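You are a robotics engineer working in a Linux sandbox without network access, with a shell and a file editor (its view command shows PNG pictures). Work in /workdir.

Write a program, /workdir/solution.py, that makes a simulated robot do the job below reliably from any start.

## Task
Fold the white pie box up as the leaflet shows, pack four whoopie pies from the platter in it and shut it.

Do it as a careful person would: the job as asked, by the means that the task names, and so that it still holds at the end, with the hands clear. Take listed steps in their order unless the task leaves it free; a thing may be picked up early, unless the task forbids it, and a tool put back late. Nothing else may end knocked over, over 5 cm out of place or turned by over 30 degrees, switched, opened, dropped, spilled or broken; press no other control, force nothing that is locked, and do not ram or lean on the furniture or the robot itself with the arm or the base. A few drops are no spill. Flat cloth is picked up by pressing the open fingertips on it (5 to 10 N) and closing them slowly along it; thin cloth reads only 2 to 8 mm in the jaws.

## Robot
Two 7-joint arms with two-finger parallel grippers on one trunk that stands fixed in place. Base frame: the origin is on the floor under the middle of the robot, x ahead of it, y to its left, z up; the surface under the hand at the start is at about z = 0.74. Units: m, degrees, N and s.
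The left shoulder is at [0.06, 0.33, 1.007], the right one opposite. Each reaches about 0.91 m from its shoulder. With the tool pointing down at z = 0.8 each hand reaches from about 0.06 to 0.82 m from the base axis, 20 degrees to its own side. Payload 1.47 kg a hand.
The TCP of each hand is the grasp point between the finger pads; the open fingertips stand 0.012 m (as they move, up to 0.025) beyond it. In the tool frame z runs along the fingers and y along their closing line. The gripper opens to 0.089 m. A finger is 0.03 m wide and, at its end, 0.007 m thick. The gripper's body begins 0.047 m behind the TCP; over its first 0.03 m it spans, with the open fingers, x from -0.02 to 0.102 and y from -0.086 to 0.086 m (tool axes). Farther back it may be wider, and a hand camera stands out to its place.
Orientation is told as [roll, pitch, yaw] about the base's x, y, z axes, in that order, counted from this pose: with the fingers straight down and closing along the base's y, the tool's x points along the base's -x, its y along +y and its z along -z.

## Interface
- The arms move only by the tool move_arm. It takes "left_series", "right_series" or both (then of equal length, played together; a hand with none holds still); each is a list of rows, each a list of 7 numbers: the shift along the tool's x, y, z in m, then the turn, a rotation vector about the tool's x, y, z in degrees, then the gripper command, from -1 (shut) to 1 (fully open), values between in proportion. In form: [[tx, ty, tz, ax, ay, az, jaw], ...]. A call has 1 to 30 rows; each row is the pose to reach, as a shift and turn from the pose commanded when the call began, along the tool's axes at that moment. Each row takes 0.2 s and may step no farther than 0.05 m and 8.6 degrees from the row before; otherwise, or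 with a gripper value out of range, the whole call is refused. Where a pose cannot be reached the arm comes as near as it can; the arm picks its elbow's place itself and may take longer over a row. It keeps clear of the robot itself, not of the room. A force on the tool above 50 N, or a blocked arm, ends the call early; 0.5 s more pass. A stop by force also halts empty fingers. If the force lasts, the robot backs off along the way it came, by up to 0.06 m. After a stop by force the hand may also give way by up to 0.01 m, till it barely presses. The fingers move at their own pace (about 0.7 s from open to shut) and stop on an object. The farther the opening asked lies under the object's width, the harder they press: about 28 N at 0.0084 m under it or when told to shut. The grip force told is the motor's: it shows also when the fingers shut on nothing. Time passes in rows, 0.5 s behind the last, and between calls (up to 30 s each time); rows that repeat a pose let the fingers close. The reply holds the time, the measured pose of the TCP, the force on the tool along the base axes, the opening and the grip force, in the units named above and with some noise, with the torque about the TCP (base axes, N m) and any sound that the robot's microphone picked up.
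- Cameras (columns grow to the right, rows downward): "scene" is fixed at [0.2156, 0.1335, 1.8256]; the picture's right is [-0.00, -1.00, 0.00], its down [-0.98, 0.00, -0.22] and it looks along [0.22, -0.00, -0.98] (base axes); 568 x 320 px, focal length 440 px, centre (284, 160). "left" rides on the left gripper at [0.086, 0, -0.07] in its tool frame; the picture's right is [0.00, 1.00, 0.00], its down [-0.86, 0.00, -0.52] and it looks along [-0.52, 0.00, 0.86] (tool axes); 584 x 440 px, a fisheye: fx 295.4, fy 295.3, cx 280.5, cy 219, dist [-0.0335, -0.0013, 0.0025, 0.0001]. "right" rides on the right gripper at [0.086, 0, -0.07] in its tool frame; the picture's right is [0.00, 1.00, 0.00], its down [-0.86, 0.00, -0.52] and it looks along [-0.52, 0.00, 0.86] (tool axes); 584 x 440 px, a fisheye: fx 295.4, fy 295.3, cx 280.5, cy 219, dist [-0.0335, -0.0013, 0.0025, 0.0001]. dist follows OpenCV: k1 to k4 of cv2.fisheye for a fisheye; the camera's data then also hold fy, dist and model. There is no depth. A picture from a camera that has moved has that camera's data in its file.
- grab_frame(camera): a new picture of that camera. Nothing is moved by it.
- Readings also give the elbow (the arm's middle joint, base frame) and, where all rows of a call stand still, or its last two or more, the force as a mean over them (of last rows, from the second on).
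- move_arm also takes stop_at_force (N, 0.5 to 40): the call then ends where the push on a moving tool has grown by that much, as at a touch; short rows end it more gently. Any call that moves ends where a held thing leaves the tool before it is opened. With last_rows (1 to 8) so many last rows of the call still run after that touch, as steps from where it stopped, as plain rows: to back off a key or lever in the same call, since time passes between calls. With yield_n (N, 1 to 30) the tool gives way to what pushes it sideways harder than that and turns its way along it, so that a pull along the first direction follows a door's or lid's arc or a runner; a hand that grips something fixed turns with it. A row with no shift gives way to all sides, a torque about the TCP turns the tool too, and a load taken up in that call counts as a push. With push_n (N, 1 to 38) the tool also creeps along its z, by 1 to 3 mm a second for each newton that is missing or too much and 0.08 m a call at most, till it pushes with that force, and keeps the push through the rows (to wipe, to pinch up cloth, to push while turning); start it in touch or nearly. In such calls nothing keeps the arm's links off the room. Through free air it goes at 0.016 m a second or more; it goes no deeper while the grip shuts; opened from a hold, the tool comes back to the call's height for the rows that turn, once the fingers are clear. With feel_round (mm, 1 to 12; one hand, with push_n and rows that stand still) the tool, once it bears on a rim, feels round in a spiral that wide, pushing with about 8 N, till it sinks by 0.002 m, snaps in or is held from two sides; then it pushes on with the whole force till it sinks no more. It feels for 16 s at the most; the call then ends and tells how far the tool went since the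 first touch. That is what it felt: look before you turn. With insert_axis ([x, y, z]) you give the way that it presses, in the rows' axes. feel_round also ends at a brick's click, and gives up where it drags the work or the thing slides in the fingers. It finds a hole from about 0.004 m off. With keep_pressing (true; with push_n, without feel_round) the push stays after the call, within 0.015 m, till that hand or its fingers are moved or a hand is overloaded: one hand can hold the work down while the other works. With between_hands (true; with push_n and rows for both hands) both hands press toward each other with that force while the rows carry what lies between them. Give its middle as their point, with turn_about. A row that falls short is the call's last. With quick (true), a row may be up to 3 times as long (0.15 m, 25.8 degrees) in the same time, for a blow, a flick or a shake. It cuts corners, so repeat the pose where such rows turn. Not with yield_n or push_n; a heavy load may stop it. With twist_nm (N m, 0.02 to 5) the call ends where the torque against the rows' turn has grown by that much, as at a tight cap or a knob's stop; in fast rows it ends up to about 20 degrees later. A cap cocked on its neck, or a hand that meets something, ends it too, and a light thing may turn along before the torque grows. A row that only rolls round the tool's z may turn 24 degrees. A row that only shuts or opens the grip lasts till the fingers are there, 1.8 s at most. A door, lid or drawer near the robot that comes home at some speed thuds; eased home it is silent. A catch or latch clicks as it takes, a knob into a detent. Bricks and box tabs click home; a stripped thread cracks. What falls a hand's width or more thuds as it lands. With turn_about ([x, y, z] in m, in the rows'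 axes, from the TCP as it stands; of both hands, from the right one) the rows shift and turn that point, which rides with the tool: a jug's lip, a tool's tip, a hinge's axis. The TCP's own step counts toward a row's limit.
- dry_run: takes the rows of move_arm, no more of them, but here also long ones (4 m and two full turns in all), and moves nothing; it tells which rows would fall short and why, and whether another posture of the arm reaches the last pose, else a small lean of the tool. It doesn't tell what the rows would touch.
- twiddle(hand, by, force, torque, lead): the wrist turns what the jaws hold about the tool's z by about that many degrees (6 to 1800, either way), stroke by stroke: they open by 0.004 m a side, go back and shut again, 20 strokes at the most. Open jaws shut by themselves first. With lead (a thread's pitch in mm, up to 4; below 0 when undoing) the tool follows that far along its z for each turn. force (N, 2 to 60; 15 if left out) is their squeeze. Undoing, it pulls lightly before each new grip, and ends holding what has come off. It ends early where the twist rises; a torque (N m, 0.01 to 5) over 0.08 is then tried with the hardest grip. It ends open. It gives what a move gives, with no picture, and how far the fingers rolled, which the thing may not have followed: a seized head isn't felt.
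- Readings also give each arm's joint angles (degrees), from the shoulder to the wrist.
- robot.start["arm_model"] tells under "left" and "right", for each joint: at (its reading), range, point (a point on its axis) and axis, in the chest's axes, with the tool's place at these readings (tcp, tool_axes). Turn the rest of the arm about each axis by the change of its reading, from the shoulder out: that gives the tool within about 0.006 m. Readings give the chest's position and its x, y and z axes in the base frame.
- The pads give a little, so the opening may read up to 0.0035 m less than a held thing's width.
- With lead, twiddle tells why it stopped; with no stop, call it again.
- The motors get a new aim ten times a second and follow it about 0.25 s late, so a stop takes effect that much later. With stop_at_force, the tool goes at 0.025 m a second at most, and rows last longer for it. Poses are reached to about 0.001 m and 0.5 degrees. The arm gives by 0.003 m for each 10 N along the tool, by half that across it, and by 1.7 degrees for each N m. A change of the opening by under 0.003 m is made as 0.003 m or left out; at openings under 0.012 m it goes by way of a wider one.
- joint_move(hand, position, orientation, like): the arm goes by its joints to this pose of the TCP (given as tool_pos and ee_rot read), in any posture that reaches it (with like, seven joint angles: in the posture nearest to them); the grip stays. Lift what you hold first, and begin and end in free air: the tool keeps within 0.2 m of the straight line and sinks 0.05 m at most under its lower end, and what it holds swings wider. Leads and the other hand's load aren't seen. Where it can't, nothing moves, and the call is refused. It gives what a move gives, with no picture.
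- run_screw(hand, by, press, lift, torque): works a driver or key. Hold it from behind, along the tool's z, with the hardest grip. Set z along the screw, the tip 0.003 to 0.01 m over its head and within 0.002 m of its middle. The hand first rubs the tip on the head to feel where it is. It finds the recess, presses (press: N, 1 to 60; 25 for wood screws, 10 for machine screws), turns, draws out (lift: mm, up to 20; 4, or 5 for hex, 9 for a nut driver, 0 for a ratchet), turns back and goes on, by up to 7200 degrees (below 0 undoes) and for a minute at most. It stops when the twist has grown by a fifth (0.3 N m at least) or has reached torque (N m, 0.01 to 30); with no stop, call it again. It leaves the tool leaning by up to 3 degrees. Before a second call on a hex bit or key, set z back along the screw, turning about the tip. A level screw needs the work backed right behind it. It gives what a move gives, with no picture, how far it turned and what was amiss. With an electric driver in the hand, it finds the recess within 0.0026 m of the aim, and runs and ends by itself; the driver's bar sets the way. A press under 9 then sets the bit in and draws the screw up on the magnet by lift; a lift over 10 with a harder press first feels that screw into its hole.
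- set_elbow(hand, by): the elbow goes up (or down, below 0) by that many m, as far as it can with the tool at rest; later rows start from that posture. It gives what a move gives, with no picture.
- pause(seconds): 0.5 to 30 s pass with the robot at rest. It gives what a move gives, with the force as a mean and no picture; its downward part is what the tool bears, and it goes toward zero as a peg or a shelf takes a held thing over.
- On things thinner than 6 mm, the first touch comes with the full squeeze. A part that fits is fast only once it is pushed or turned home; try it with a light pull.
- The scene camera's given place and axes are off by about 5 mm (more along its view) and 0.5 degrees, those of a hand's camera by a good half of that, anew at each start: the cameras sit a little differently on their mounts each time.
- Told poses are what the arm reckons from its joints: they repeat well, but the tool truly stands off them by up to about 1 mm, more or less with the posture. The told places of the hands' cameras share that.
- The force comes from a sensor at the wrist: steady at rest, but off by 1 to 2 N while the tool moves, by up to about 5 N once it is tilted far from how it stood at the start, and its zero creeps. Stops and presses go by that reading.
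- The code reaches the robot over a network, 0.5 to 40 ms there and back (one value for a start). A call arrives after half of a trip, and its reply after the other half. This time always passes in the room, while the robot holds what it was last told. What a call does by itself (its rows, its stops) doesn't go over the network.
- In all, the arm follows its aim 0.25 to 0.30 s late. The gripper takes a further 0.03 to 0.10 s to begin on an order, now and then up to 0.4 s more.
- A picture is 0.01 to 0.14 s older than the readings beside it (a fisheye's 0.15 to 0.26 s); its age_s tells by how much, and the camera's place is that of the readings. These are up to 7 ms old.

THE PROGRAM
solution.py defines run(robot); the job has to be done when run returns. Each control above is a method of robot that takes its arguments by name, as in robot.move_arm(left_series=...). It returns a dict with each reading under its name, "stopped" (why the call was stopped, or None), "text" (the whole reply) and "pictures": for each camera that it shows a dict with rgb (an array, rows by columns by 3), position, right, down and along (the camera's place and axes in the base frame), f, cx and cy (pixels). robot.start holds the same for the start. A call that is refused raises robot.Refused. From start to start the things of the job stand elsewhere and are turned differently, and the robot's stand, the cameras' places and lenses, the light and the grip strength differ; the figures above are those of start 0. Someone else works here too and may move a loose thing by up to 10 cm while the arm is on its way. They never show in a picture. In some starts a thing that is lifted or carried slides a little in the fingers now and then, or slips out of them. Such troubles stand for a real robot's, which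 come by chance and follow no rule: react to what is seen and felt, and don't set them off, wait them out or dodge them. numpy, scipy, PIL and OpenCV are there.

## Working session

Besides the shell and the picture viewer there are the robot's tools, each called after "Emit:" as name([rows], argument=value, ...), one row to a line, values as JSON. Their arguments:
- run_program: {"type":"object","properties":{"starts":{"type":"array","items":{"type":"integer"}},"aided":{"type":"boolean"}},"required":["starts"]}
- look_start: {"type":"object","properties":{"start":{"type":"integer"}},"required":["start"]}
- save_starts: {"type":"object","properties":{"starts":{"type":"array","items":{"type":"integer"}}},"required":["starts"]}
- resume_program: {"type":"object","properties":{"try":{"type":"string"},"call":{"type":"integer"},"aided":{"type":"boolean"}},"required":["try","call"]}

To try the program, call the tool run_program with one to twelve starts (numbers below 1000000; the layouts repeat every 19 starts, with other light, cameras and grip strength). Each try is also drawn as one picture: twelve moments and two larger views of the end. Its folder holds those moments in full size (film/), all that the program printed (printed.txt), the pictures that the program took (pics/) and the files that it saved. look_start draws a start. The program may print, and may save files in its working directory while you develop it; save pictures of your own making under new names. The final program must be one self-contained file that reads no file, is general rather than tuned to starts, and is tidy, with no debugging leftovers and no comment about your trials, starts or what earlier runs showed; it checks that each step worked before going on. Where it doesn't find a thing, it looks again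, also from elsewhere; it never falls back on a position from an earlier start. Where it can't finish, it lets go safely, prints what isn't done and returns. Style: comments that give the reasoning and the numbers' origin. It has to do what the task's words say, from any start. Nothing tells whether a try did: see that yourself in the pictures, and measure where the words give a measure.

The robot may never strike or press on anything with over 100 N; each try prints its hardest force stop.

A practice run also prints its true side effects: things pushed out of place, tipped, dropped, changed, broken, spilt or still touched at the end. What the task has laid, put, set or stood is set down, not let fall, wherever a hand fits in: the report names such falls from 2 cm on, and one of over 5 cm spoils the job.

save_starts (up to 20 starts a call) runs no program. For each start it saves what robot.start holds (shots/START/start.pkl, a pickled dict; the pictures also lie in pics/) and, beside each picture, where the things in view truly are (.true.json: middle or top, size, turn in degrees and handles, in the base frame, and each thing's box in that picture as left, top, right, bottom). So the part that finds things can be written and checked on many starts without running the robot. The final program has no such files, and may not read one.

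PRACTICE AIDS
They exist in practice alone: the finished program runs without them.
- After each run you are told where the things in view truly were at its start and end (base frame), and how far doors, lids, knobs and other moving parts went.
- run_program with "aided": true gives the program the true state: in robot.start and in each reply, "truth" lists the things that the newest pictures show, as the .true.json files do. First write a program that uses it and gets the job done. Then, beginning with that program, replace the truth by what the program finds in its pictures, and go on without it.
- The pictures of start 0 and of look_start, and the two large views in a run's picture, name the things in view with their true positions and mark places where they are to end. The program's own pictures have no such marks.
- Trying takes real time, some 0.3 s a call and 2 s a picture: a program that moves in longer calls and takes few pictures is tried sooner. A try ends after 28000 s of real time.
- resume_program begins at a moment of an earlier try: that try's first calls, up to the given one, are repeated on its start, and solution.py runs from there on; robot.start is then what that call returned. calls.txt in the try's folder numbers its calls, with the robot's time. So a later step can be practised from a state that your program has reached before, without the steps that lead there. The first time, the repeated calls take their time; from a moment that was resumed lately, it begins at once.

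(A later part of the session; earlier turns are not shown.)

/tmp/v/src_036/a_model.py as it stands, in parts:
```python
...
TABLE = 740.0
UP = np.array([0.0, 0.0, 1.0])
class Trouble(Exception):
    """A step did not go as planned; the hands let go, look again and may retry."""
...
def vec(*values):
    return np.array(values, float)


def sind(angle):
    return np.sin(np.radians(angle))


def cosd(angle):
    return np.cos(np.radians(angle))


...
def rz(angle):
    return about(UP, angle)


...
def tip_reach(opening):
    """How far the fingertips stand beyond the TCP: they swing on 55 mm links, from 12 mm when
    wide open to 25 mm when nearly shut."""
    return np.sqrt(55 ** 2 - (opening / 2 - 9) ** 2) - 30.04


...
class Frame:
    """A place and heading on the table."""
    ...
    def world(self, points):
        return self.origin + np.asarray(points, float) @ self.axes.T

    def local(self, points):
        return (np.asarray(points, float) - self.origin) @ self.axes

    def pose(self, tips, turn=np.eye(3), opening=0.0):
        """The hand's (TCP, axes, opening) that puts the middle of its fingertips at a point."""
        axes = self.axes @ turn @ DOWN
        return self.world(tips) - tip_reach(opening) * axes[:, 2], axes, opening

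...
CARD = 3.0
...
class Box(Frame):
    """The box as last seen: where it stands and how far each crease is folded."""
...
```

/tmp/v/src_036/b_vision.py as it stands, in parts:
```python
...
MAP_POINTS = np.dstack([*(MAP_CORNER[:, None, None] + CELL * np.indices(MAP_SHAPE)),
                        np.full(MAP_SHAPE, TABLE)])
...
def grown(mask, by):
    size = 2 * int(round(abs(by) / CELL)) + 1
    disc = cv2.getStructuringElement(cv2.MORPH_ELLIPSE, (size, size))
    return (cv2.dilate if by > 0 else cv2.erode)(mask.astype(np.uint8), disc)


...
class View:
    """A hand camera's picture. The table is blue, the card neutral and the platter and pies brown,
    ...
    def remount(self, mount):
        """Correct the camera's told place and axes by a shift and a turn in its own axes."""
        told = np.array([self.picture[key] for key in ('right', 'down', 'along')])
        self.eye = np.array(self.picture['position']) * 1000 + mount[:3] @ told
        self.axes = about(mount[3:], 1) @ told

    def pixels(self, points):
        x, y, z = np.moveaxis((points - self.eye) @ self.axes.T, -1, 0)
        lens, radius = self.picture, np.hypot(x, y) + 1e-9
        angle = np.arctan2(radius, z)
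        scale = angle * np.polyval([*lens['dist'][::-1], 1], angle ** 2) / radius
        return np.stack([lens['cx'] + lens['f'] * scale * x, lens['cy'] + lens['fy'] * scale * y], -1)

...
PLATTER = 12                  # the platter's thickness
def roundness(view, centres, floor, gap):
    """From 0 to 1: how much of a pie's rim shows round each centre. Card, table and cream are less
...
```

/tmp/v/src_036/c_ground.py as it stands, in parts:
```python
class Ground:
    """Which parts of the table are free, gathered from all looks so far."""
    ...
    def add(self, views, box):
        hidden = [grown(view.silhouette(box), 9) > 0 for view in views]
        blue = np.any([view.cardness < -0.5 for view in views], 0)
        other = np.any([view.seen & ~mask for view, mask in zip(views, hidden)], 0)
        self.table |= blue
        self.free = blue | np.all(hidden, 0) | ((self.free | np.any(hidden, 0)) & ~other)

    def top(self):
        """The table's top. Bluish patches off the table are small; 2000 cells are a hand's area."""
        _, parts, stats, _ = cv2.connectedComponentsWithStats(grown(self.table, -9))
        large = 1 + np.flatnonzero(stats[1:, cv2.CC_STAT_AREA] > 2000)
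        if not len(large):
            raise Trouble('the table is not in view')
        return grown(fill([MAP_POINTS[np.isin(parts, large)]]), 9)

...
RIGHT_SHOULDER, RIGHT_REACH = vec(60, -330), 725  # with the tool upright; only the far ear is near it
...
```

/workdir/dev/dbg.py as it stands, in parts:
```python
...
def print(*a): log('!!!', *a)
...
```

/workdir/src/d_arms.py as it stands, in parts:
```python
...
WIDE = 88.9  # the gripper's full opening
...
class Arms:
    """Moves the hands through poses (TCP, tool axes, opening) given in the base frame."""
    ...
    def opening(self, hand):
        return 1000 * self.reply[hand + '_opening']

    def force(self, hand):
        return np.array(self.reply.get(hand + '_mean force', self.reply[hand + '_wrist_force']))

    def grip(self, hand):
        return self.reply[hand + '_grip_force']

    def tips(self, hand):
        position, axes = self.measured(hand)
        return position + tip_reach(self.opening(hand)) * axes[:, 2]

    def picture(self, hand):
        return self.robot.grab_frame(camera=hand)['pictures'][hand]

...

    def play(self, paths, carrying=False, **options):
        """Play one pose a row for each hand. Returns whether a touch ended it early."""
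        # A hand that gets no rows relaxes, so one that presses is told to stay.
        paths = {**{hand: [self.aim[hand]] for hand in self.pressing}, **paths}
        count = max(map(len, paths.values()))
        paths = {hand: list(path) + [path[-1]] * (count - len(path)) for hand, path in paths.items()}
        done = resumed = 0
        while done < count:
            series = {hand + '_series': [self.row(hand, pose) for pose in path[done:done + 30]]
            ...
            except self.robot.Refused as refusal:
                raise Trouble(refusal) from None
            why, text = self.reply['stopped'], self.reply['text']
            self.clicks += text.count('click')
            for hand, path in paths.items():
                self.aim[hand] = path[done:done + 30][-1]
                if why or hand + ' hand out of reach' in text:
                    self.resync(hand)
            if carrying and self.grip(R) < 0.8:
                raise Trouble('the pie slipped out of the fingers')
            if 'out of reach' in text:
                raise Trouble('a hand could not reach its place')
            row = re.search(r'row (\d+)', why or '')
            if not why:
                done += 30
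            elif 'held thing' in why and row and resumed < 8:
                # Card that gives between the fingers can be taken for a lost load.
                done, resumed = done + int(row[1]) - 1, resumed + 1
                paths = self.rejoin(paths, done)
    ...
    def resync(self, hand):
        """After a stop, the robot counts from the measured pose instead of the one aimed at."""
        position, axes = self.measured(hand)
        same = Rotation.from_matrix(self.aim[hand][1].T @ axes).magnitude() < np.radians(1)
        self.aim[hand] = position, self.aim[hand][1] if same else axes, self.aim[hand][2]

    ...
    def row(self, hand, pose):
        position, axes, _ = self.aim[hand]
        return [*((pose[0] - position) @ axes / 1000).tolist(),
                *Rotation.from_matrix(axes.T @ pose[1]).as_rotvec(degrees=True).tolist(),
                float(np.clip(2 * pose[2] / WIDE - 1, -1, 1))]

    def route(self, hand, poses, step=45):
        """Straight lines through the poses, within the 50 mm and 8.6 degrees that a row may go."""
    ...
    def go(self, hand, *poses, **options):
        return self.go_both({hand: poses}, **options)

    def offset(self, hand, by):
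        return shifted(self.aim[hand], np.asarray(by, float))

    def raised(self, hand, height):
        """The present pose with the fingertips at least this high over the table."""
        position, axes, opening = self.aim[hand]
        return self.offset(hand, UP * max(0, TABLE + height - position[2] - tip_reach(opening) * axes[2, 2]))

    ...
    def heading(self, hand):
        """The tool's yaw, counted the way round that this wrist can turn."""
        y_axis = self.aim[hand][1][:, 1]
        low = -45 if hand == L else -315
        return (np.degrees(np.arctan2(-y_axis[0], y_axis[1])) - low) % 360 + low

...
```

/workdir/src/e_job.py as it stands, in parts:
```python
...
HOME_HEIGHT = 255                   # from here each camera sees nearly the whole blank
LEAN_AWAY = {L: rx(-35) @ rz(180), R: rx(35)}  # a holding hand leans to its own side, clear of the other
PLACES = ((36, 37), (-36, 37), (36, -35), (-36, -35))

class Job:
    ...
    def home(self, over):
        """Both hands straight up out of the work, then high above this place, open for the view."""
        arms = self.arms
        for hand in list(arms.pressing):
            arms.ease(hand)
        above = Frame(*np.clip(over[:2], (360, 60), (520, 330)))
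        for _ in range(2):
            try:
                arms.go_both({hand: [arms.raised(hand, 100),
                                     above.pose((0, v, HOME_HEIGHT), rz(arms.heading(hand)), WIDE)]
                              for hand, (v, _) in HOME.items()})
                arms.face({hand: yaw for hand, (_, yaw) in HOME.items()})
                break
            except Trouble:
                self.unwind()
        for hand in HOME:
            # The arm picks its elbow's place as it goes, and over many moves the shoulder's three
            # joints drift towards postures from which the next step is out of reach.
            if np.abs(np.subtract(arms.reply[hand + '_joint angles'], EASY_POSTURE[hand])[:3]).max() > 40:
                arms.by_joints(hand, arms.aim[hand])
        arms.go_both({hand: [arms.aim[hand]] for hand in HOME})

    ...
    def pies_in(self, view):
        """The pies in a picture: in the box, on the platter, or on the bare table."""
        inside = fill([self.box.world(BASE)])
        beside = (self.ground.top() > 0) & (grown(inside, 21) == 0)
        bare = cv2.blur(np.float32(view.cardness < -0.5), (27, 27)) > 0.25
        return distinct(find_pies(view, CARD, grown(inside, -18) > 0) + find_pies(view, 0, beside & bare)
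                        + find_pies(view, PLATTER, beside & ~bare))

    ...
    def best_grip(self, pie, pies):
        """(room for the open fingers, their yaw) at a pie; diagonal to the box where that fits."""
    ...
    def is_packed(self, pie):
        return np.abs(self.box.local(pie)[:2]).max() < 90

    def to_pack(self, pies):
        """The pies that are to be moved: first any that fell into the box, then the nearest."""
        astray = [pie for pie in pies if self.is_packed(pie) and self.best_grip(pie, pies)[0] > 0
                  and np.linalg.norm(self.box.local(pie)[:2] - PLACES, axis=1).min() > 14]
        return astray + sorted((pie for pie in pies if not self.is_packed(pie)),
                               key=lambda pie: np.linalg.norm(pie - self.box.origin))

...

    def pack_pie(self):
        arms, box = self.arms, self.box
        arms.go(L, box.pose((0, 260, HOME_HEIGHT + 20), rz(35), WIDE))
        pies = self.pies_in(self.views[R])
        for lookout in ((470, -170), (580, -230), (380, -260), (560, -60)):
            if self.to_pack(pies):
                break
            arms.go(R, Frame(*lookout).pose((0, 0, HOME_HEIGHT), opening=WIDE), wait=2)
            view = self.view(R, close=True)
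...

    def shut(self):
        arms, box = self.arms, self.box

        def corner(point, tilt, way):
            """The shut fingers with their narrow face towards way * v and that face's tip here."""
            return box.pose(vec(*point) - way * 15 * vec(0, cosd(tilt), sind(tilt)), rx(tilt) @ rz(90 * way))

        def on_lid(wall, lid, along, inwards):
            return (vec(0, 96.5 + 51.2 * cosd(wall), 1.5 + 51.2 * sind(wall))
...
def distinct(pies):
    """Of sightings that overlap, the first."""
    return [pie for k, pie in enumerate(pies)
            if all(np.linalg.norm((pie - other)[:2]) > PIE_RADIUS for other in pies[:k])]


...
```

```bash
cd /workdir && cat > dev/g1.py <<'E'

def run(robot):
    a = Arms(robot); out = open('log.txt', 'w')
    P, A, _ = a.aim[R]
    def call(ws, dz=0):
        rows = [a.row(R, (P + dz * UP, A, w)) for w in ws]
        a.reply = r = robot.move_arm(right_series=rows)
        a.aim[R] = (P + dz * UP, A, ws[-1])
        if r['stopped']: a.resync(R)
        return '%.1f/%.1f%s' % (a.opening(R), a.grip(R), '!' if r['stopped'] else '')
    out.write('tips %s\n' % (a.tips(R) - (0, 0, 752)))
    for k in range(6):
        for dz in (-2.5, 0, 3, 6, 9):
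            call([66, 66], dz)
            out.write('%4.1f ' % dz + ' '.join(call(ws, dz) for ws in [[56]*2, [46.5]*4, [46.5], [46.5]]) + ' z%.1f F%.1f t%.0f\n' % (a.tips(R)[2] - 752, a.force(R)[2], a.reply['time_s'])); out.flush()
            call([66, 66], dz)
E
cat src/a_model.py src/b_vision.py src/c_ground.py src/d_arms.py dev/g1.py > solution.py
```

```text
(no output)
```

Emit:
resume_program(try="037_start4", call=303, aided=true)

```text
start 4: the program ran to its end; ended at 728 s after 180 calls; force stops 0; side effects: none; picture: runs/039_start4/film.png
truly, at the start (base frame, m): white pie box middle [0.506, 0.218, 0.741], turned 0.0 degrees; whoopie pie middle [0.553, -0.17, 0.766], turned 115.0 degrees; white pie box inside top [0.506, 0.219, 0.743], turned 0.0 degrees; whoopie pie middle [0.436, -0.216, 0.766], turned -25.0 degrees; whoopie pie middle [0.514, -0.253, 0.766], turned 45.0 degrees; whoopie pie middle [0.475, -0.133, 0.766], turned -175.0 degrees; white pie box left side middle [0.389, 0.219, 0.741], turned to 0.0 degrees (shut 90.0, open 0.0); white pie box back wall middle [0.507, 0.34, 0.741], turned to -0.0 degrees (shut 90.0, open 0.0); white pie box front wall middle [0.505, 0.095, 0.741], turned to -0.0 degrees (shut 90.0, open 0.0); white pie box right side middle [0.624, 0.217, 0.741], turned to 0.0 degrees (shut 90.0, open 0.0); white pie box left back ear middle [0.39, 0.34, 0.741], turned to 0.0 degrees (shut 90.0, open 0.0); platter middle [0.494, -0.193, 0.746], turned -25.0 degrees; white pie box left front ear middle [0.388, 0.096, 0.741], turned to -0.0 degrees (shut 90.0, open 0.0); white pie box wall top middle [0.505, 0.066, 0.741], turned to -0.0 degrees (shut 90.0, open 0.0); white pie box right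 back ear middle [0.624, 0.338, 0.741], turned to 0.0 degrees (shut 90.0, open 0.0); white pie box inner wall middle [0.505, 0.038, 0.741], turned to 0.0 degrees (shut 90.0, open 0.0)
truly, at the end (base frame, m): white pie box middle [0.473, 0.129, 0.741], turned 0.0 degrees; whoopie pie middle [0.567, -0.168, 0.766], turned 110.0 degrees; white pie box inside top [0.473, 0.13, 0.743], turned 0.0 degrees; whoopie pie middle [0.446, -0.205, 0.766], turned -29.0 degrees; whoopie pie middle [0.521, -0.247, 0.766], turned 40.0 degrees; whoopie pie middle [0.479, -0.14, 0.766], turned -175.0 degrees; platter middle [0.507, -0.186, 0.746], turned -30.0 degrees; white pie box front wall middle [0.473, 0.032, 0.767], turned to 89.4 degrees (shut 90.0, open 0.0); white pie box lid flap middle [0.474, 0.442, 0.865], turned to 45.2 degrees (shut 90.0, open 0.0); white pie box wall top middle [0.473, 0.035, 0.793], turned to 86.0 degrees (shut 90.0, open 0.0); white pie box inner wall middle [0.473, 0.039, 0.768], turned to 93.2 degrees (shut 90.0, open 0.0); white pie box right front ear middle [0.535, 0.035, 0.768], turned to 89.6 degrees (shut 90.0, open 0.0); white pie box left front ear middle [0.41, 0.036, 0.768], turned to 89.6 degrees (shut 90.0, open 0.0); white pie box left lid wing middle [0.387, 0.348, 0.825], turned to 91.9 degrees (shut 90.0, open 0.0); white pie box right lid wing middle [0.561, 0.347, 0.825], turned to 90.6 degrees (shut 90.0, open 0.0); white pie box lid middle [0.474, 0.353, 0.805], turned to -0.9 degrees (shut 90.0, open 0.0)
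truly, parts that move: white pie box left side turns from 90 (shut) to 0 (open) degrees: 0 at the start, 0 to 0 on the way, 0 at the end; white pie box back wall turns from 90 (shut) to 0 (open) degrees: -0 at the start, -0 to -0 on the way, -0 at the end; white pie box front wall turns from 90 (shut) to 0 (open) degrees: -0 at the start, -0 to 89.4 on the way, 89.4 at the end; white pie box right side turns from 90 (shut) to 0 (open) degrees: 0 at the start, 0 to 0 on the way, 0 at the end; white pie box left back ear turns from 90 (shut) to 0 (open) degrees: 0 at the start, 0 to 0 on the way, 0 at the end; white pie box left front ear turns from 90 (shut) to 0 (open) degrees: -0 at the start, -0 to 89.6 on the way, 89.6 at the end; white pie box wall top turns from 90 (shut) to 0 (open) degrees: -0 at the start, -0 to 86 on the way, 86 at the end; white pie box right back ear turns from 90 (shut) to 0 (open) degrees: 0 at the start, 0 to 0 on the way, 0 at the end
```

```bash
cd /workdir; d=$(ls -d runs/* | tail -1); echo $d; sort -s -n -k1,1 $d/log.txt; ls runs/037_start4/pics | tail -22
```

```text
runs/039_start4
-2.5 56.4/1.0 45.6/11.2 45.9/3.8 46.5/5.1 z0.1 F12.6 t513
-2.5 56.4/1.8 45.6/0.0 46.5/0.1 47.1/3.6 z-0.1 F11.0 t550
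-2.5 56.7/0.7 46.8/8.0 46.5/6.1 46.5/6.4 z0.1 F10.4 t588
-2.5 55.5/0.0! 52.1/14.4 50.5/1.4 46.8/7.5 z0.3 F11.2 t625
-2.5 56.4/1.9 50.5/1.3 49.9/7.6 51.2/6.8 z0.2 F11.0 t662
-2.5 56.4/1.1 48.7/7.6 46.5/7.6 45.9/7.4 z0.1 F10.8 t698
tips [ 473.32175632 -133.43548299    2.85395066]
 0.0 56.1/1.3 47.1/3.2 47.1/3.8 47.1/3.6 z0.1 F4.9 t522
 0.0 56.4/0.5 44.0/0.0! 47.1/14.7 45.0/7.1 z0.1 F6.9 t559
 0.0 56.4/0.0 53.3/0.0 46.8/5.7 45.0/6.4 z0.0 F7.2 t596
 0.0 56.4/1.0 45.3/21.8 46.5/2.4 46.5/2.4 z0.0 F5.5 t633
 0.0 56.1/0.2 45.9/2.6 45.9/2.2 45.9/2.3 z0.0 F6.1 t669
 0.0 56.4/0.4 45.9/2.0 45.9/2.7 45.9/2.1 z0.0 F6.0 t706
 3.0 56.4/0.2 47.7/2.1 47.7/2.8 47.7/2.0 z0.9 F1.7 t529
 3.0 56.1/0.1 45.6/3.7 45.6/3.7 45.6/3.8 z1.4 F2.3 t566
 3.0 56.1/0.0 47.7/3.2 47.7/2.2 47.7/2.5 z1.4 F2.7 t602
 3.0 56.1/0.2 47.1/2.8 47.1/2.6 47.1/2.8 z1.2 F2.4 t640
 3.0 56.4/0.0 47.7/2.2 47.7/2.1 47.7/1.9 z1.0 F2.5 t676
 3.0 55.5/0.0 45.6/3.5 45.6/3.4 45.6/3.5 z1.0 F2.9 t714
 6.0 56.4/0.1 47.7/1.9 47.7/2.7 47.7/2.4 z4.8 F3.0 t535
 6.0 56.1/0.0 47.7/3.0 47.7/2.7 47.7/2.5 z4.1 F2.6 t573
 6.0 56.1/0.0 47.1/2.2 47.1/2.1 47.7/2.6 z4.0 F2.6 t609
 6.0 56.1/0.1 46.8/2.6 46.8/3.1 46.8/2.6 z3.6 F1.7 t647
 6.0 56.4/0.0 47.7/2.1 47.7/2.0 47.7/2.4 z4.3 F2.5 t683
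 6.0 56.1/0.2 45.6/3.5 45.6/3.6 45.6/3.9 z4.2 F2.3 t720
 9.0 56.4/0.0 47.7/2.2 47.7/2.4 47.7/3.1 z7.6 F2.0 t542
 9.0 56.1/0.1 47.1/2.7 47.1/2.8 47.1/2.7 z6.6 F2.4 t580
 9.0 56.1/0.0 47.1/2.8 47.1/2.7 47.1/2.8 z6.8 F2.1 t616
 9.0 56.4/0.0 48.7/7.0! 47.1/2.8 46.8/2.5 z6.0 F-0.4 t654
 9.0 56.1/0.1 47.1/2.1 47.1/2.2 47.1/2.6 z7.1 F2.3 t689
 9.0 56.1/0.0 47.1/2.0 47.1/2.7 47.1/2.2 z7.5 F2.2 t727
381_left.json
381_left.png
382_right.json
382_right.png
385_right.json
385_right.png
401_left.json
401_left.png
402_right.json
402_right.png
405_right.json
405_right.png
419_left.json
419_left.png
420_right.json
420_right.png
424_right.json
424_right.png
455_left.json
455_left.png
456_right.json
456_right.png
```

```bash
cd /workdir && cat > dev/g1.py <<'E'

def run(robot):
    a = Arms(robot); out = open('log.txt', 'w')
    P, A, _ = a.aim[R]
    def call(ws, dz=0):
        rows = [a.row(R, (P + dz * UP, A, w)) for w in ws]
        a.reply = r = robot.move_arm(right_series=rows)
        a.aim[R] = (P + dz * UP, A, ws[-1])
        if r['stopped']: a.resync(R)
        return '%.1f/%.1f%s' % (a.opening(R), a.grip(R), '!' if r['stopped'] else '')
    call([66, 66], 9)
    for w in (56, 47, 44, 41, 38, 35, 32, 66):
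        out.write('%.0f ' % w + call([w] * 4, 9) + call([w], 9) + ' ' + a.reply['text'].split('\n')[0][:100] + '\n'); out.flush()
    for w in (56, 52, 49, 46, 66):
        out.write('%.0f ' % w + call([w] * 4, 9) + '\n'); out.flush()
    a.go(R, a.raised(R, 80)); a.picture(R)
E
cat src/a_model.py src/b_vision.py src/c_ground.py src/d_arms.py dev/g1.py > solution.py
```

```text
(no output)
```

Emit:
resume_program(try="037_start4", call=303, aided=true)

```text
start 4: the program ran to its end; ended at 537 s after 24 calls; force stops 0; side effects: whoopie broken; picture: runs/040_start4/film.png
truly, at the start (base frame, m): white pie box middle [0.506, 0.218, 0.741], turned 0.0 degrees; whoopie pie middle [0.553, -0.17, 0.766], turned 115.0 degrees; white pie box inside top [0.506, 0.219, 0.743], turned 0.0 degrees; whoopie pie middle [0.436, -0.216, 0.766], turned -25.0 degrees; whoopie pie middle [0.514, -0.253, 0.766], turned 45.0 degrees; whoopie pie middle [0.475, -0.133, 0.766], turned -175.0 degrees; white pie box left side middle [0.389, 0.219, 0.741], turned to 0.0 degrees (shut 90.0, open 0.0); white pie box back wall middle [0.507, 0.34, 0.741], turned to -0.0 degrees (shut 90.0, open 0.0); white pie box front wall middle [0.505, 0.095, 0.741], turned to -0.0 degrees (shut 90.0, open 0.0); white pie box right side middle [0.624, 0.217, 0.741], turned to 0.0 degrees (shut 90.0, open 0.0); white pie box left back ear middle [0.39, 0.34, 0.741], turned to 0.0 degrees (shut 90.0, open 0.0); platter middle [0.494, -0.193, 0.746], turned -25.0 degrees; white pie box left front ear middle [0.388, 0.096, 0.741], turned to -0.0 degrees (shut 90.0, open 0.0); white pie box wall top middle [0.505, 0.066, 0.741], turned to -0.0 degrees (shut 90.0, open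 0.0); white pie box right back ear middle [0.624, 0.338, 0.741], turned to 0.0 degrees (shut 90.0, open 0.0); white pie box inner wall middle [0.505, 0.038, 0.741], turned to 0.0 degrees (shut 90.0, open 0.0)
truly, at the end (base frame, m): white pie box middle [0.473, 0.129, 0.741], turned 0.0 degrees; whoopie pie middle [0.553, -0.17, 0.766], turned 115.0 degrees; white pie box inside top [0.473, 0.13, 0.743], turned 0.0 degrees; whoopie pie middle [0.436, -0.216, 0.766], turned -25.0 degrees; whoopie pie middle [0.514, -0.253, 0.766], turned 45.0 degrees; whoopie pie middle [0.475, -0.134, 0.766], turned -175.0 degrees; platter middle [0.495, -0.193, 0.746], turned -25.0 degrees; white pie box lid flap middle [0.474, 0.442, 0.865], turned to 45.2 degrees (shut 90.0, open 0.0); white pie box wall top middle [0.473, 0.035, 0.793], turned to 86.0 degrees (shut 90.0, open 0.0); white pie box front wall middle [0.473, 0.032, 0.767], turned to 89.4 degrees (shut 90.0, open 0.0); white pie box inner wall middle [0.473, 0.039, 0.768], turned to 93.2 degrees (shut 90.0, open 0.0); white pie box right front ear middle [0.535, 0.035, 0.768], turned to 89.6 degrees (shut 90.0, open 0.0); white pie box left front ear middle [0.41, 0.036, 0.768], turned to 89.6 degrees (shut 90.0, open 0.0); white pie box right lid wing middle [0.561, 0.347, 0.825], turned to 90.6 degrees (shut 90.0, open 0.0); white pie box left lid wing middle [0.387, 0.348, 0.825], turned to 91.9 degrees (shut 90.0, open 0.0); white pie box lid middle [0.474, 0.353, 0.805], turned to -0.9 degrees (shut 90.0, open 0.0)
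truly, parts that move: white pie box left side turns from 90 (shut) to 0 (open) degrees: 0 at the start, 0 to 0 on the way, 0 at the end; white pie box back wall turns from 90 (shut) to 0 (open) degrees: -0 at the start, -0 to -0 on the way, -0 at the end; white pie box front wall turns from 90 (shut) to 0 (open) degrees: -0 at the start, -0 to 89.4 on the way, 89.4 at the end; white pie box right side turns from 90 (shut) to 0 (open) degrees: 0 at the start, 0 to 0 on the way, 0 at the end; white pie box left back ear turns from 90 (shut) to 0 (open) degrees: 0 at the start, 0 to 0 on the way, 0 at the end; white pie box left front ear turns from 90 (shut) to 0 (open) degrees: -0 at the start, -0 to 89.6 on the way, 89.6 at the end; white pie box wall top turns from 90 (shut) to 0 (open) degrees: -0 at the start, -0 to 86 on the way, 86 at the end; white pie box right back ear turns from 90 (shut) to 0 (open) degrees: 0 at the start, 0 to 0 on the way, 0 at the end
```

```bash
cd /workdir; d=$(ls -d runs/* | tail -1); echo $d; cat $d/log.txt
```

```text
runs/040_start4
56 55.5/0.255.5/0.0 time_s: 510.3
47 48.0/2.748.0/2.2 time_s: 512.6
44 45.3/9.1!46.8/6.8! time_s: 515.6
41 44.0/3.7!45.0/11.0! time_s: 519.0
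38 39.7/6.039.7/6.2 time_s: 521.3
35 37.5/9.337.5/10.1 time_s: 523.7
32 35.7/11.935.7/12.3 time_s: 526.0
66 65.7/0.065.7/0.1 time_s: 528.6
56 55.5/0.1
52 51.5/0.1
49 48.7/0.1
46 45.6/0.2
66 65.7/0.1
```

```bash
cd /workdir && cat > dev/g2.py <<'E'

def run(robot):
    a = Arms(robot); out = open('log.txt', 'w'); rng = np.random.default_rng(1)
    P = a.tips(R); yaw = a.heading(R)
    def call(poses):
        rows = [a.row(R, p) for p in poses]
        a.reply = r = robot.move_arm(right_series=rows)
        a.aim[R] = poses[-1]
        if r['stopped']: a.resync(R)
        return '%.1f/%.1f%s' % (a.opening(R), a.grip(R), '!' if r['stopped'] else '')
    def go(*poses, step=45, wait=0):
        p = a.route(R, poses, step); return call(p + p[-1:] * wait)
    def find():
        go(a.raised(R, 70)); go((*a.aim[R][:2], 74), wait=1)
        t = robot.grab_frame(camera=R)['truth']; t = t['things'] if isinstance(t, dict) else t
        return min((np.array(x['centre']) * 1000 for x in t if x['name'] == 'whoopie pie'), key=lambda c: np.linalg.norm(c[:2] - P[:2]))
    home = P = find()
    for k in range(REPS):
        for name, h, ws in CASES:
            f = Frame(*(P[:2] + rng.uniform(-1.5, 1.5, 2)), yaw + rng.uniform(-10, 10)); z = 12 + h
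            go(f.pose((0, 0, a.tips(R)[2] - TABLE), opening=70), f.pose((0, 0, z), opening=70), step=20)
            s = [go(f.pose((0, 0, z), opening=w), wait=n) for w, n in ws]; w = ws[-1][0]
            s.append('|' + go(f.pose((0, 0, 72), opening=w), step=20))
            if a.grip(R) < 0.4:
                s.append('SLIP'); P = find()
            else:
                g = Frame(*home[:2], f.yaw)
                s.append(go(g.pose((0, 0, 72), opening=w), g.pose((0, 0, z + 0.5), opening=w), step=20)); P = home
                if '!' in s[-1]: go(g.pose((0, 0, z + 0.5), opening=w), step=20)
                go(g.pose((0, 0, z + 0.5), opening=64), wait=1)
            out.write('%s h%02d ' % (name, h) + ' '.join(s) + '\n'); out.flush()
REPS = 7
CASES = [('w%.1f' % w, h, [(56, 1), (w, 3)]) for h in (2, 5, 8, 11) for w in (48.5, 46.5)]
E
cat src/a_model.py src/b_vision.py src/c_ground.py src/d_arms.py dev/g2.py > solution.py
```

```text
(no output)
```

Emit:
resume_program(try="037_start4", call=303, aided=true)

```text
start 4: the program ran to its end; ended at 908 s after 348 calls; force stops 0; side effects: whoopie pie was let fall 5 cm into its place; picture: runs/041_start4/film.png
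truly, at the start (base frame, m): white pie box middle [0.506, 0.218, 0.741], turned 0.0 degrees; whoopie pie middle [0.553, -0.17, 0.766], turned 115.0 degrees; white pie box inside top [0.506, 0.219, 0.743], turned 0.0 degrees; whoopie pie middle [0.436, -0.216, 0.766], turned -25.0 degrees; whoopie pie middle [0.514, -0.253, 0.766], turned 45.0 degrees; whoopie pie middle [0.475, -0.133, 0.766], turned -175.0 degrees; white pie box left side middle [0.389, 0.219, 0.741], turned to 0.0 degrees (shut 90.0, open 0.0); white pie box back wall middle [0.507, 0.34, 0.741], turned to -0.0 degrees (shut 90.0, open 0.0); white pie box front wall middle [0.505, 0.095, 0.741], turned to -0.0 degrees (shut 90.0, open 0.0); white pie box right side middle [0.624, 0.217, 0.741], turned to 0.0 degrees (shut 90.0, open 0.0); white pie box left back ear middle [0.39, 0.34, 0.741], turned to 0.0 degrees (shut 90.0, open 0.0); platter middle [0.494, -0.193, 0.746], turned -25.0 degrees; white pie box left front ear middle [0.388, 0.096, 0.741], turned to -0.0 degrees (shut 90.0, open 0.0); white pie box wall top middle [0.505, 0.066, 0.741], turned to -0.0 degrees (shut 90.0, open 0.0); white pie box right back ear middle [0.624, 0.338, 0.741], turned to 0.0 degrees (shut 90.0, open 0.0); white pie box inner wall middle [0.505, 0.038, 0.741], turned to 0.0 degrees (shut 90.0, open 0.0)
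truly, at the end (base frame, m): white pie box middle [0.473, 0.129, 0.741], turned 0.0 degrees; whoopie pie middle [0.471, -0.13, 0.766], turned -160.0 degrees; white pie box inside top [0.473, 0.13, 0.743], turned 0.0 degrees; whoopie pie middle [0.436, -0.217, 0.766], turned -25.0 degrees; whoopie pie middle [0.514, -0.253, 0.766], turned 45.0 degrees; whoopie pie middle [0.553, -0.17, 0.766], turned 115.0 degrees; platter middle [0.494, -0.193, 0.746], turned -25.0 degrees; white pie box front wall middle [0.473, 0.032, 0.767], turned to 89.4 degrees (shut 90.0, open 0.0); white pie box wall top middle [0.473, 0.035, 0.793], turned to 86.0 degrees (shut 90.0, open 0.0); white pie box lid flap middle [0.474, 0.442, 0.865], turned to 45.2 degrees (shut 90.0, open 0.0); white pie box inner wall middle [0.473, 0.039, 0.768], turned to 93.2 degrees (shut 90.0, open 0.0); white pie box right front ear middle [0.535, 0.035, 0.768], turned to 89.6 degrees (shut 90.0, open 0.0); white pie box left front ear middle [0.41, 0.036, 0.768], turned to 89.6 degrees (shut 90.0, open 0.0); white pie box right lid wing middle [0.561, 0.347, 0.825], turned to 90.6 degrees (shut 90.0, open 0.0); white pie box left lid wing middle [0.387, 0.348, 0.825], turned to 91.9 degrees (shut 90.0, open 0.0); white pie box lid middle [0.474, 0.353, 0.805], turned to -0.9 degrees (shut 90.0, open 0.0)
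truly, parts that move: white pie box left side turns from 90 (shut) to 0 (open) degrees: 0 at the start, 0 to 0 on the way, 0 at the end; white pie box back wall turns from 90 (shut) to 0 (open) degrees: -0 at the start, -0 to -0 on the way, -0 at the end; white pie box front wall turns from 90 (shut) to 0 (open) degrees: -0 at the start, -0 to 89.4 on the way, 89.4 at the end; white pie box right side turns from 90 (shut) to 0 (open) degrees: 0 at the start, 0 to 0 on the way, 0 at the end; white pie box left back ear turns from 90 (shut) to 0 (open) degrees: 0 at the start, 0 to 0 on the way, 0 at the end; white pie box left front ear turns from 90 (shut) to 0 (open) degrees: -0 at the start, -0 to 89.6 on the way, 89.6 at the end; white pie box wall top turns from 90 (shut) to 0 (open) degrees: -0 at the start, -0 to 86 on the way, 86 at the end; white pie box right back ear turns from 90 (shut) to 0 (open) degrees: 0 at the start, 0 to 0 on the way, 0 at the end
```

```bash
cd /workdir; d=$(ls -d runs/* | tail -1); echo $d; sort -s -k1,2 $d/log.txt; cat $d/printed.txt | tail -5
```

```text
runs/041_start4
w46.5 h02 56.1/0.0 47.7/2.3 |47.7/2.5 47.7/2.1
w46.5 h02 55.5/0.1 49.3/10.9! |46.5/0.1! SLIP
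w46.5 h02 55.5/0.1 46.8/2.8 |46.8/2.1 46.8/2.6
w46.5 h02 56.1/0.0 49.3/1.5! |46.8/2.0 46.8/2.2
w46.5 h02 55.5/0.1 45.6/2.5 |45.6/2.9 45.6/2.7
w46.5 h02 55.5/0.1 47.7/0.9! |47.7/1.2 47.1/1.3
w46.5 h02 56.4/0.1 47.1/1.9 |47.1/1.0 47.1/0.9
w46.5 h05 55.5/0.1 50.5/0.6! |46.5/0.0 SLIP
w46.5 h05 55.5/0.1 49.6/1.3! |45.9/0.2! SLIP
w46.5 h05 55.5/0.1 45.9/3.0 |45.9/2.8 45.9/3.0
w46.5 h05 56.1/0.0 45.6/2.7 |45.6/2.4 45.6/3.0
w46.5 h05 55.5/0.2 49.3/0.5! |46.8/2.2 46.8/2.2
w46.5 h05 56.4/0.1 47.1/1.5 |47.1/1.2 47.1/1.6
w46.5 h05 56.4/0.0 47.7/0.9! |47.7/1.4 47.7/1.4
w46.5 h08 55.5/0.2 47.7/0.8! |47.7/2.2 47.7/1.3
w46.5 h08 55.5/0.0 49.3/6.9! |46.8/0.1! SLIP
w46.5 h08 56.4/0.0 47.1/2.2 |47.1/1.9 47.1/2.2
w46.5 h08 55.5/0.0 46.5/2.6 |46.5/2.3 46.5/2.1
w46.5 h08 55.5/0.1 45.9/3.7 |45.9/2.8 45.6/2.8
w46.5 h08 56.1/0.1 49.3/1.1! |46.5/0.1 SLIP
w46.5 h08 55.5/0.1 47.7/4.0! |46.8/1.9 46.8/1.7!
w46.5 h11 55.5/0.0 45.3/3.1 |45.3/3.3 45.3/3.4
w46.5 h11 55.5/0.1 48.0/7.5! |45.9/0.1! SLIP
w46.5 h11 55.5/0.1 49.3/2.8! |46.5/0.0! SLIP
w46.5 h11 55.5/0.0 49.6/1.2! |45.9/3.7 45.9/2.7
w46.5 h11 56.1/0.0 47.7/1.9! |47.1/1.1 47.1/1.2
w46.5 h11 55.5/0.1 46.8/1.3! |46.8/1.7 46.8/2.2
w46.5 h11 56.1/0.1 46.8/1.6 |46.8/1.7 46.8/1.7
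w48.5 h02 55.5/0.1 49.3/1.1! |49.3/1.4 49.3/1.9
w48.5 h02 56.1/0.0 51.5/1.2! |48.7/1.3 48.7/1.2
w48.5 h02 56.1/0.1 48.7/1.5 |48.7/1.0 48.7/0.8
w48.5 h02 56.4/0.0 49.3/1.3 |49.3/1.2 49.3/1.1
w48.5 h02 56.1/0.0 48.0/2.3 |48.0/0.9 48.0/2.1
w48.5 h02 56.4/0.1 48.7/0.6 |48.7/1.2 48.7/0.8
w48.5 h02 55.5/0.1 47.7/1.6 |47.7/1.9 47.7/0.9
w48.5 h05 56.1/0.1 48.7/2.0 |48.7/2.0 48.7/1.3
w48.5 h05 56.4/0.0 48.7/1.2 |48.7/0.4 48.7/1.3
w48.5 h05 56.4/0.0 48.7/1.1 |48.7/1.1 48.7/1.3
w48.5 h05 56.4/0.0 49.3/1.9 |49.3/1.1 49.3/0.8
w48.5 h05 56.1/0.0 48.7/0.7 |48.7/1.0 48.7/1.0
w48.5 h05 56.1/0.1 48.7/1.4 |48.7/0.2 SLIP
w48.5 h05 56.1/0.0 48.0/1.3 |48.0/1.5 47.7/1.2
w48.5 h08 56.4/0.1 48.7/1.8 |48.7/1.3 48.7/1.2
w48.5 h08 56.1/0.0 48.7/1.3 |48.7/1.0 48.7/1.4
w48.5 h08 55.5/0.1 48.4/1.2 |48.4/1.7 48.4/0.8
w48.5 h08 56.1/0.1 48.7/1.3 |48.7/1.3 48.7/1.5
w48.5 h08 56.4/0.0 48.7/1.1 |48.7/0.9 48.7/1.3
w48.5 h08 56.1/0.1 49.3/1.3! |49.3/0.6 49.3/0.7
w48.5 h08 56.4/0.1 48.7/0.3 |48.7/0.9 48.7/0.8
w48.5 h11 56.4/0.1 48.7/1.1 |48.7/1.9 48.7/1.0
w48.5 h11 55.5/0.0 49.6/3.7! |48.7/0.6 48.7/1.0
w48.5 h11 56.1/0.0 48.7/1.4 |48.7/1.3 48.7/1.9
w48.5 h11 56.4/0.2 48.7/1.0 |48.7/1.6 48.7/1.4
w48.5 h11 56.4/0.1 48.7/0.9 |48.7/1.3 48.7/1.3
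w48.5 h11 56.4/0.1 48.7/0.9 |48.7/1.1 48.7/0.5
w48.5 h11 55.5/0.1 47.1/1.6 |47.1/1.3 47.1/1.7
```

```bash
cd /workdir && ls runs/037_start1/pics | tail -12; python3 mont.py /tmp/v/m.png 2 runs/037_start1/pics/*351_right.png runs/037_start1/pics/*354_right.png 2>&1 | tail -1; cat mont.py
```

```text
441_right.json
441_right.png
446_left.json
446_left.png
447_right.json
447_right.png
450_right.json
450_right.png
454_left.json
454_left.png
455_right.json
455_right.png
FileNotFoundError: [Errno 2] No such file or directory: 'runs/037_start1/pics/*351_right.png'
import sys,glob
from PIL import Image,ImageDraw
def mont(fs,out,cols=3,rot=True,scale=1.0):
    ims=[Image.open(f).convert('RGB') for f in fs]
    ims=[im.rotate(180) if (rot and 'scene' not in f and 'film' not in f) else im for im,f in zip(ims,fs)]
    ims=[im.resize((int(im.width*scale),int(im.height*scale)),Image.LANCZOS) for im in ims]
    W=max(i.width for i in ims);H=max(i.height for i in ims)
    M=Image.new('RGB',(W*cols,H*((len(ims)+cols-1)//cols)))
    for i,(im,f) in enumerate(zip(ims,fs)):
        ImageDraw.Draw(im).text((3,3),f.split('/')[-1],fill=(255,255,0))
        M.paste(im,((i%cols)*W,(i//cols)*H))
    M.save(out)
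if __name__=='__main__':
    mont(sys.argv[3:],sys.argv[1],int(sys.argv[2]))
```

```bash
cd /workdir && python3 mont.py /tmp/v/m.png 2 runs/037_start1/pics/447_right.png runs/037_start1/pics/450_right.png
```

```text
(no output)
```

View /tmp/v/m.png

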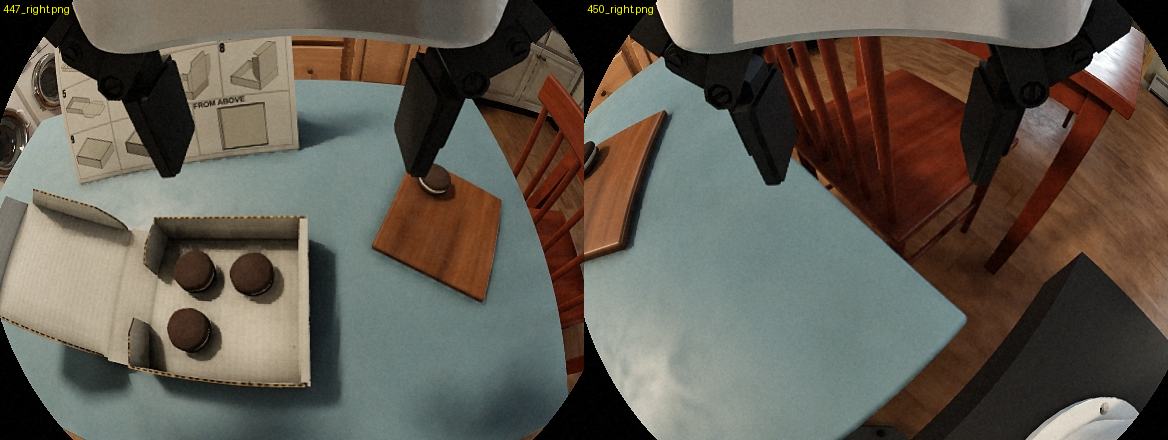

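```bash
cd /workdir && grep -h confirm runs/03[67]_*/log.txt | awk '{print $3}' | sort -n | head -12 | tr '\n' ' '; echo; grep -B4 -A3 'does not seem' runs/037_start13/log.txt runs/037_start4/log.txt -h | cut -c1-330; grep -h confirm runs/03[67]_*/log.txt | python3 -c "
import sys,re,numpy as np
a=np.array([[float(x) for x in re.findall(r'-?\d+\.?\d*',l)] for l in sys.stdin]); m=np.abs(a[:,1:]*(1,1,3)).max(1); print(len(a), np.sort(m)[-14:])"
```

```text
0.42 0.62 0.64 0.65 0.70 0.73 0.76 0.78 0.78 0.79 0.80 0.80 
== fold_ears back call 156
== slide_tray call 156 13 [435. 130.   0.]
     #157 t261 slide_tray:967<make_room:935 | r [ -0.2 -94.3  85.5] F[-0.6  0.7  0.3] w40.0 g0.0 j7 -122 e1197 
   confirm q 0.93 [ 0.7 -7.4  0.1]
!!! While trying to fold the back ears in: the box does not seem to be where it was seen.
#163 LOOK q 0.97 [452.4 254.9   4.1] err [-0.4  0.9  0.2] {'wall top': (84, 87.2), 'near back ear': (0, -4.3), 'far back ear': (0, -3.6)} clicks 2 t264  J [  14  -15  -26  124   -7   69 -154] [  33   35   30   65  -16   83 -120]
== fold_ears back call 163
== slide_tray call 163 13 [435. 130.   0.]
--
== roll_front call 116
     #117 t199 roll_front:1041<carry_out:1279 | l [ -6.5 179.2 253.9] F[ 0.1 -0.6  0.1] w88.7 g0.1 j7 -101 e1301 
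     #118 t201 pinch:917<roll_front:1042 | l [96.3 34.7 99.6] F[-0.1  0.4 -0.1] w43.7 g0.1 j7 -126 e1280 
   confirm q 0.42 [ 1.8 11.9  0.1]
!!! While trying to roll the front wall over the ears: the box does not seem to be where it was seen.
#124 LOOK q 0.99 [433.6 261.2  -2. ] err [-0.1  0.4  0. ] {'front wall': (38, 39.5), 'wall top': (0, 1.4), 'inner wall': (0, 1.4), 'near side': (75, None), 'near front ear': (83, 81.9), 'near back ear': (0, -4.3), 'far side': (75, 76.1), 'far front ear': (85, 80.6)} clicks 0 t205  J [  13  -19  -26  127   -8   70 -154] [  43   3
== roll_front call 124
     #125 t206 roll_front:1041<carry_out:1279 | l [ -6.7 180.  253.8] F[0.1 0.1 0.1] w88.7 g0.1 j7 -101 e1301 
190 [ 4.   4.   4.1  4.2  4.2  4.3  4.3  4.4  4.4  4.7  5.3  6.   7.4 11.9]
```

```bash
cd /workdir && python3 - <<'E'
p='src/e_job.py'; s=open(p).read()
a=s.index("    def pack_pie(self):"); b=s.index("    def shut(self):")
s=s[:a]+'''    def find_pie(self):
        """Bring the right hand over the next pie. Returns that pie and all that are known."""
        arms, pies = self.arms, self.pies_in(self.views[R])
        for lookout in (None, (470, -170), (580, -230), (380, -260), (560, -60)):
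            if lookout:
                arms.go(R, arms.raised(R, 150), Frame(*lookout).pose((0, 0, HOME_HEIGHT), opening=WIDE), wait=2)
                view = self.view(R, close=True)
                self.ground.add([view], self.box)
                pies = distinct(self.pies_in(view) + pies)
            for pie in self.to_pack(pies):
                over = Frame(*pie[:2], self.box.yaw - 45)
                arms.go(R, *[over.pose((0, 0, height), opening=74) for height in (150, 75)], wait=2)
                near = self.pies_in(self.view(R, close=True))
                pies = distinct(near + [other for other in pies if other is not pie])
                for found in near:
                    if np.linalg.norm((found - pie)[:2]) < 20:
                        return found, pies
        raise Trouble('no further pie was found')

    def pack_pie(self):
        arms, box = self.arms, self.box
        arms.go(L, box.pose((0, 260, HOME_HEIGHT + 20), rz(35), WIDE))
        pie, pies = self.find_pie()
        source, height = Frame(*pie[:2], self.best_grip(pie, pies)[1]), pie[2] - TABLE + 5
        others = [box.local(other)[:2] for other in pies if other is not pie]
        place = max(PLACES, key=lambda at: min([60] + [np.linalg.norm(other - at) for other in others]))

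        arms.go(R, *[source.pose((0, 0, z), opening=74) for z in (75, 62 if self.is_packed(pie) else 50)], wait=1)
        if arms.go(R, source.pose((0, 0, height), opening=74), step=5, stop_at_force=2.5):
            raise Trouble('the fingers met something beside the pie')
        arms.go(R, source.pose((0, 0, height), opening=56), wait=1)
        arms.go(R, source.pose((0, 0, height), opening=PIE_GRIP), wait=3)
        for spot, down in ((Frame(*box.world((*place, 0))[:2], box.yaw - 45), CARD + 5), (source, height)):
            arms.go(R, arms.raised(R, 72), step=20)
            arms.go(R, spot.pose((0, 0, 72), opening=PIE_GRIP), step=30, wait=1)
            arms.go(R, spot.pose((0, 0, down), opening=PIE_GRIP), step=5, stop_at_force=2.5)
            if arms.tips(R)[2] < TABLE + down + 18:
                break
        self.release_pie()

    def release_pie(self):
        arms = self.arms
        arms.go(R, (arms.aim[R][0] - (tip_reach(PIE_GRIP) - tip_reach(64)) * UP, arms.aim[R][1], 64), wait=2)
        arms.go(R, arms.raised(R, 90), step=30)

'''+s[b:]
s=s.replace("""        arms = self.arms
        for hand in (L, R):
            if hand in arms.pressing:
""","""        arms = self.arms
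        if arms.aim[R][2] == PIE_GRIP:
            arms.go(R, arms.offset(R, UP * (TABLE + 5 - arms.tips(R)[2])), step=5, stop_at_force=2.5)
            self.release_pie()
        for hand in (L, R):
            if hand in arms.pressing:
""")
s=s.replace("PLACES = (","PIE_GRIP = 48.5\nPLACES = (")
s=s.replace("beside = (self.ground.top() > 0) & (grown(inside, 21) == 0)","""beside = ((grown(self.ground.top(), -30) > 0) & (grown(inside, 21) == 0)
                  & (np.linalg.norm(MAP_POINTS[..., :2] - RIGHT_SHOULDER, axis=-1) < RIGHT_REACH))""")
open(p,'w').write(s)
p='src/d_arms.py'; s=open(p).read()
s=s.replace("def play(self, paths, carrying=False, **options):","def play(self, paths, **options):")
s=s.replace("""            if carrying and self.grip(R) < 0.8:
                raise Trouble('the pie slipped out of the fingers')
""","")
open(p,'w').write(s)
E
cat dev/tv.py; ls runs/037_start1/pics | head -5
```

```text
import sys,json,time,glob; sys.path.insert(0,'/workdir')
exec(open('/workdir/src/a_model.py').read()+open('/workdir/src/b_vision.py').read())
import tools
from PIL import Image
np.set_printoptions(suppress=True,precision=2,linewidth=200)
def draw(v,box,s=2):
    im=cv2.resize(v.picture['rgb'],None,fx=s,fy=s,interpolation=cv2.INTER_CUBIC)
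    ends,blend,at,al,out=v.rim(box)
    for p in v.pixels(np.c_[at,np.full(len(at),TABLE)]): cv2.circle(im,tuple(np.round((p+.5)*s-.5).astype(int).tolist()),1,(255,0,0),-1)
    e=v.edges(box,3)
    for p in e.target: cv2.circle(im,tuple(np.round((p+.5)*s-.5).astype(int).tolist()),1,(0,255,0),-1)
    return im[::-1,::-1]
000_left.json
000_left.png
000_right.json
000_right.png
000_scene.json
```

```bash
cd /workdir && cat > dev/tp.py <<'E'
import sys,json,glob,pickle
exec(''.join(open(f).read() for f in sorted(glob.glob('/workdir/src/*.py'))))
from PIL import Image
np.set_printoptions(suppress=True,precision=1,linewidth=200)
def load(f):
    p=json.load(open(f[:-3]+'json')); p['rgb']=np.array(Image.open(f).convert('RGB')); return p
def frames(d):
    V=pickle.load(open(d+'/views.pkl','rb')); F=[f for f in sorted(glob.glob(d+'/pics/*.png'),key=lambda f:int(f.split('/')[-1].split('_')[0])) if '/000_' not in f]
    assert len(V)==len(F),(len(V),len(F))
    return zip(V,F)
if __name__=='__main__':
  for d in sys.argv[1:]:
    job=Job.__new__(Job); job.ground=Ground(); job.views={}; fp=[]; n_true=n_found=0; err=[]
    for (n,cam,fn,mounts,box,frame,folds,pies),f in frames(d):
        if not box: continue
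        job.box=Box(*box[0],box[1]); home=fn in('look','f','<dictcomp>') or 'look' in fn
        if not home and cam not in job.views: continue
        v=View(cam,load(f),mounts[cam],None if home else job.views[cam])
        if home:
            job.views[cam]=v
            if cam==R and L in job.views: job.ground.add(list(job.views.values()),Box(*frame,box[1]) if frame is not None else job.box)
        if cam==R and box[1]['back wall'] and not box[1]['lid'] and abs(folds.get('lid',0))<10:
            T=np.array(pies).reshape(-1,3)*1000; P=job.pies_in(v)
            for p in P:
                e=np.linalg.norm((T-p)[:,:2],axis=1).min() if len(T) else 999
                if e>12: fp.append((f.split('/')[-1],fn,p.round()))
                else: n_found+=1; err.append(e)
            n_true+=len(T)
    print(d,'found',n_found,'of',n_true,'maxerr %.1f'%max(err or [0]),'false',fp)
E
python3 -c "
import pickle;V=pickle.load(open('runs/037_start1/views.pkl','rb'));print({v[2] for v in V})"; ls -d runs/036_start{2,5,7,9,12} runs/037_* | xargs -P 6 -n 1 python3 dev/tp.py 2>&1 | cut -c1-400
```

```text
{'survey', 'look', 'pack_pie', 'confirm'}
runs/036_start2 found 26 of 36 maxerr 10.7 false []
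runs/036_start7 found 26 of 36 maxerr 5.0 false []
runs/036_start5 found 26 of 36 maxerr 4.9 false []
runs/036_start9 found 22 of 36 maxerr 5.1 false [('369_right.png', 'pack_pie', array([564., -85., 752.])), ('405_right.png', 'pack_pie', array([ 574., -172.,  752.]))]
runs/036_start12 found 27 of 36 maxerr 6.0 false [('372_right.png', 'pack_pie', array([ 461., -381.,  752.]))]
runs/037_start10 found 27 of 36 maxerr 7.9 false []
runs/037_start1 found 48 of 96 maxerr 4.8 false []
runs/037_start13 found 25 of 36 maxerr 10.7 false []
runs/037_start8 found 26 of 36 maxerr 10.0 false [('376_right.png', 'look', array([ 636., -156.,  752.])), ('394_right.png', 'look', array([ 637., -156.,  752.]))]
runs/037_start11 found 38 of 52 maxerr 4.4 false []
runs/037_start3 found 33 of 44 maxerr 8.5 false []
runs/037_start4 found 27 of 36 maxerr 9.4 false []
runs/037_start6 found 27 of 36 maxerr 11.8 false []
```

```bash
cd /workdir && cat > /tmp/v/fp.py <<'E'
exec(open('/workdir/dev/tp.py').read().split("if __name__")[0])
ims=[]
for d,fn_,p in (('036_start9','369',(564,-85,752)),('036_start9','405',(574,-172,752)),('036_start12','372',(461,-381,752)),('037_start8','376',(636,-156,752))):
    for (n,cam,fn,mounts,box,frame,folds,pies),f in frames('runs/'+d):
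        if f.endswith(fn_+'_right.png'):
            v=View.__new__(View); v.picture=load(f); v.rgb=np.float32(v.picture['rgb']); v.remount(mounts[cam])
            im=v.picture['rgb'].copy(); a=np.arange(0,360,10); c=vec(*p)+20*UP
            for q in v.pixels(c+27*np.c_[cosd(a),sind(a),0*a]): cv2.circle(im,tuple(q.round().astype(int).tolist()),0,(255,0,0),-1)
            print(d,roundness(v,c[None],PLATTER,5),roundness(v,c[None],PLATTER,2), np.array(pies)*1000)
            x,y=v.pixels(c).astype(int); im=np.pad(im,((80,80),(80,80),(0,0)))[y:y+160,x:x+160]
            ims.append(cv2.resize(im[::-1,::-1],None,fx=2,fy=2))
Image.fromarray(np.hstack(ims)).save('/tmp/v/m.png')
E
python3 /tmp/v/fp.py | tr -d '\n' | sed 's/03[67]_/\n&/g' | cut -c1-200
```

```text
036_start9 [0.8] [0.7] [[ 495.  -88.  766.] [ 586.  -80.  766.] [ 594. -165.  766.] [ 502. -173.  766.]]
036_start9 [0.8] [0.6] [[ 476.  164.  757.] [ 404.  166.  757.] [ 594. -165.  766.] [ 502. -173.  766.]]
036_start12 [0.8] [0.6] [[ 462. -196.  766.] [ 389. -241.  766.] [ 437. -319.  766.] [ 510. -274.  766.]]
037_start8 [0.8] [0.6] [[ 461.  168.  757.] [ 390.  168.  757.] [ 461.   96.  757.] [ 575. -182.  766.]]
```

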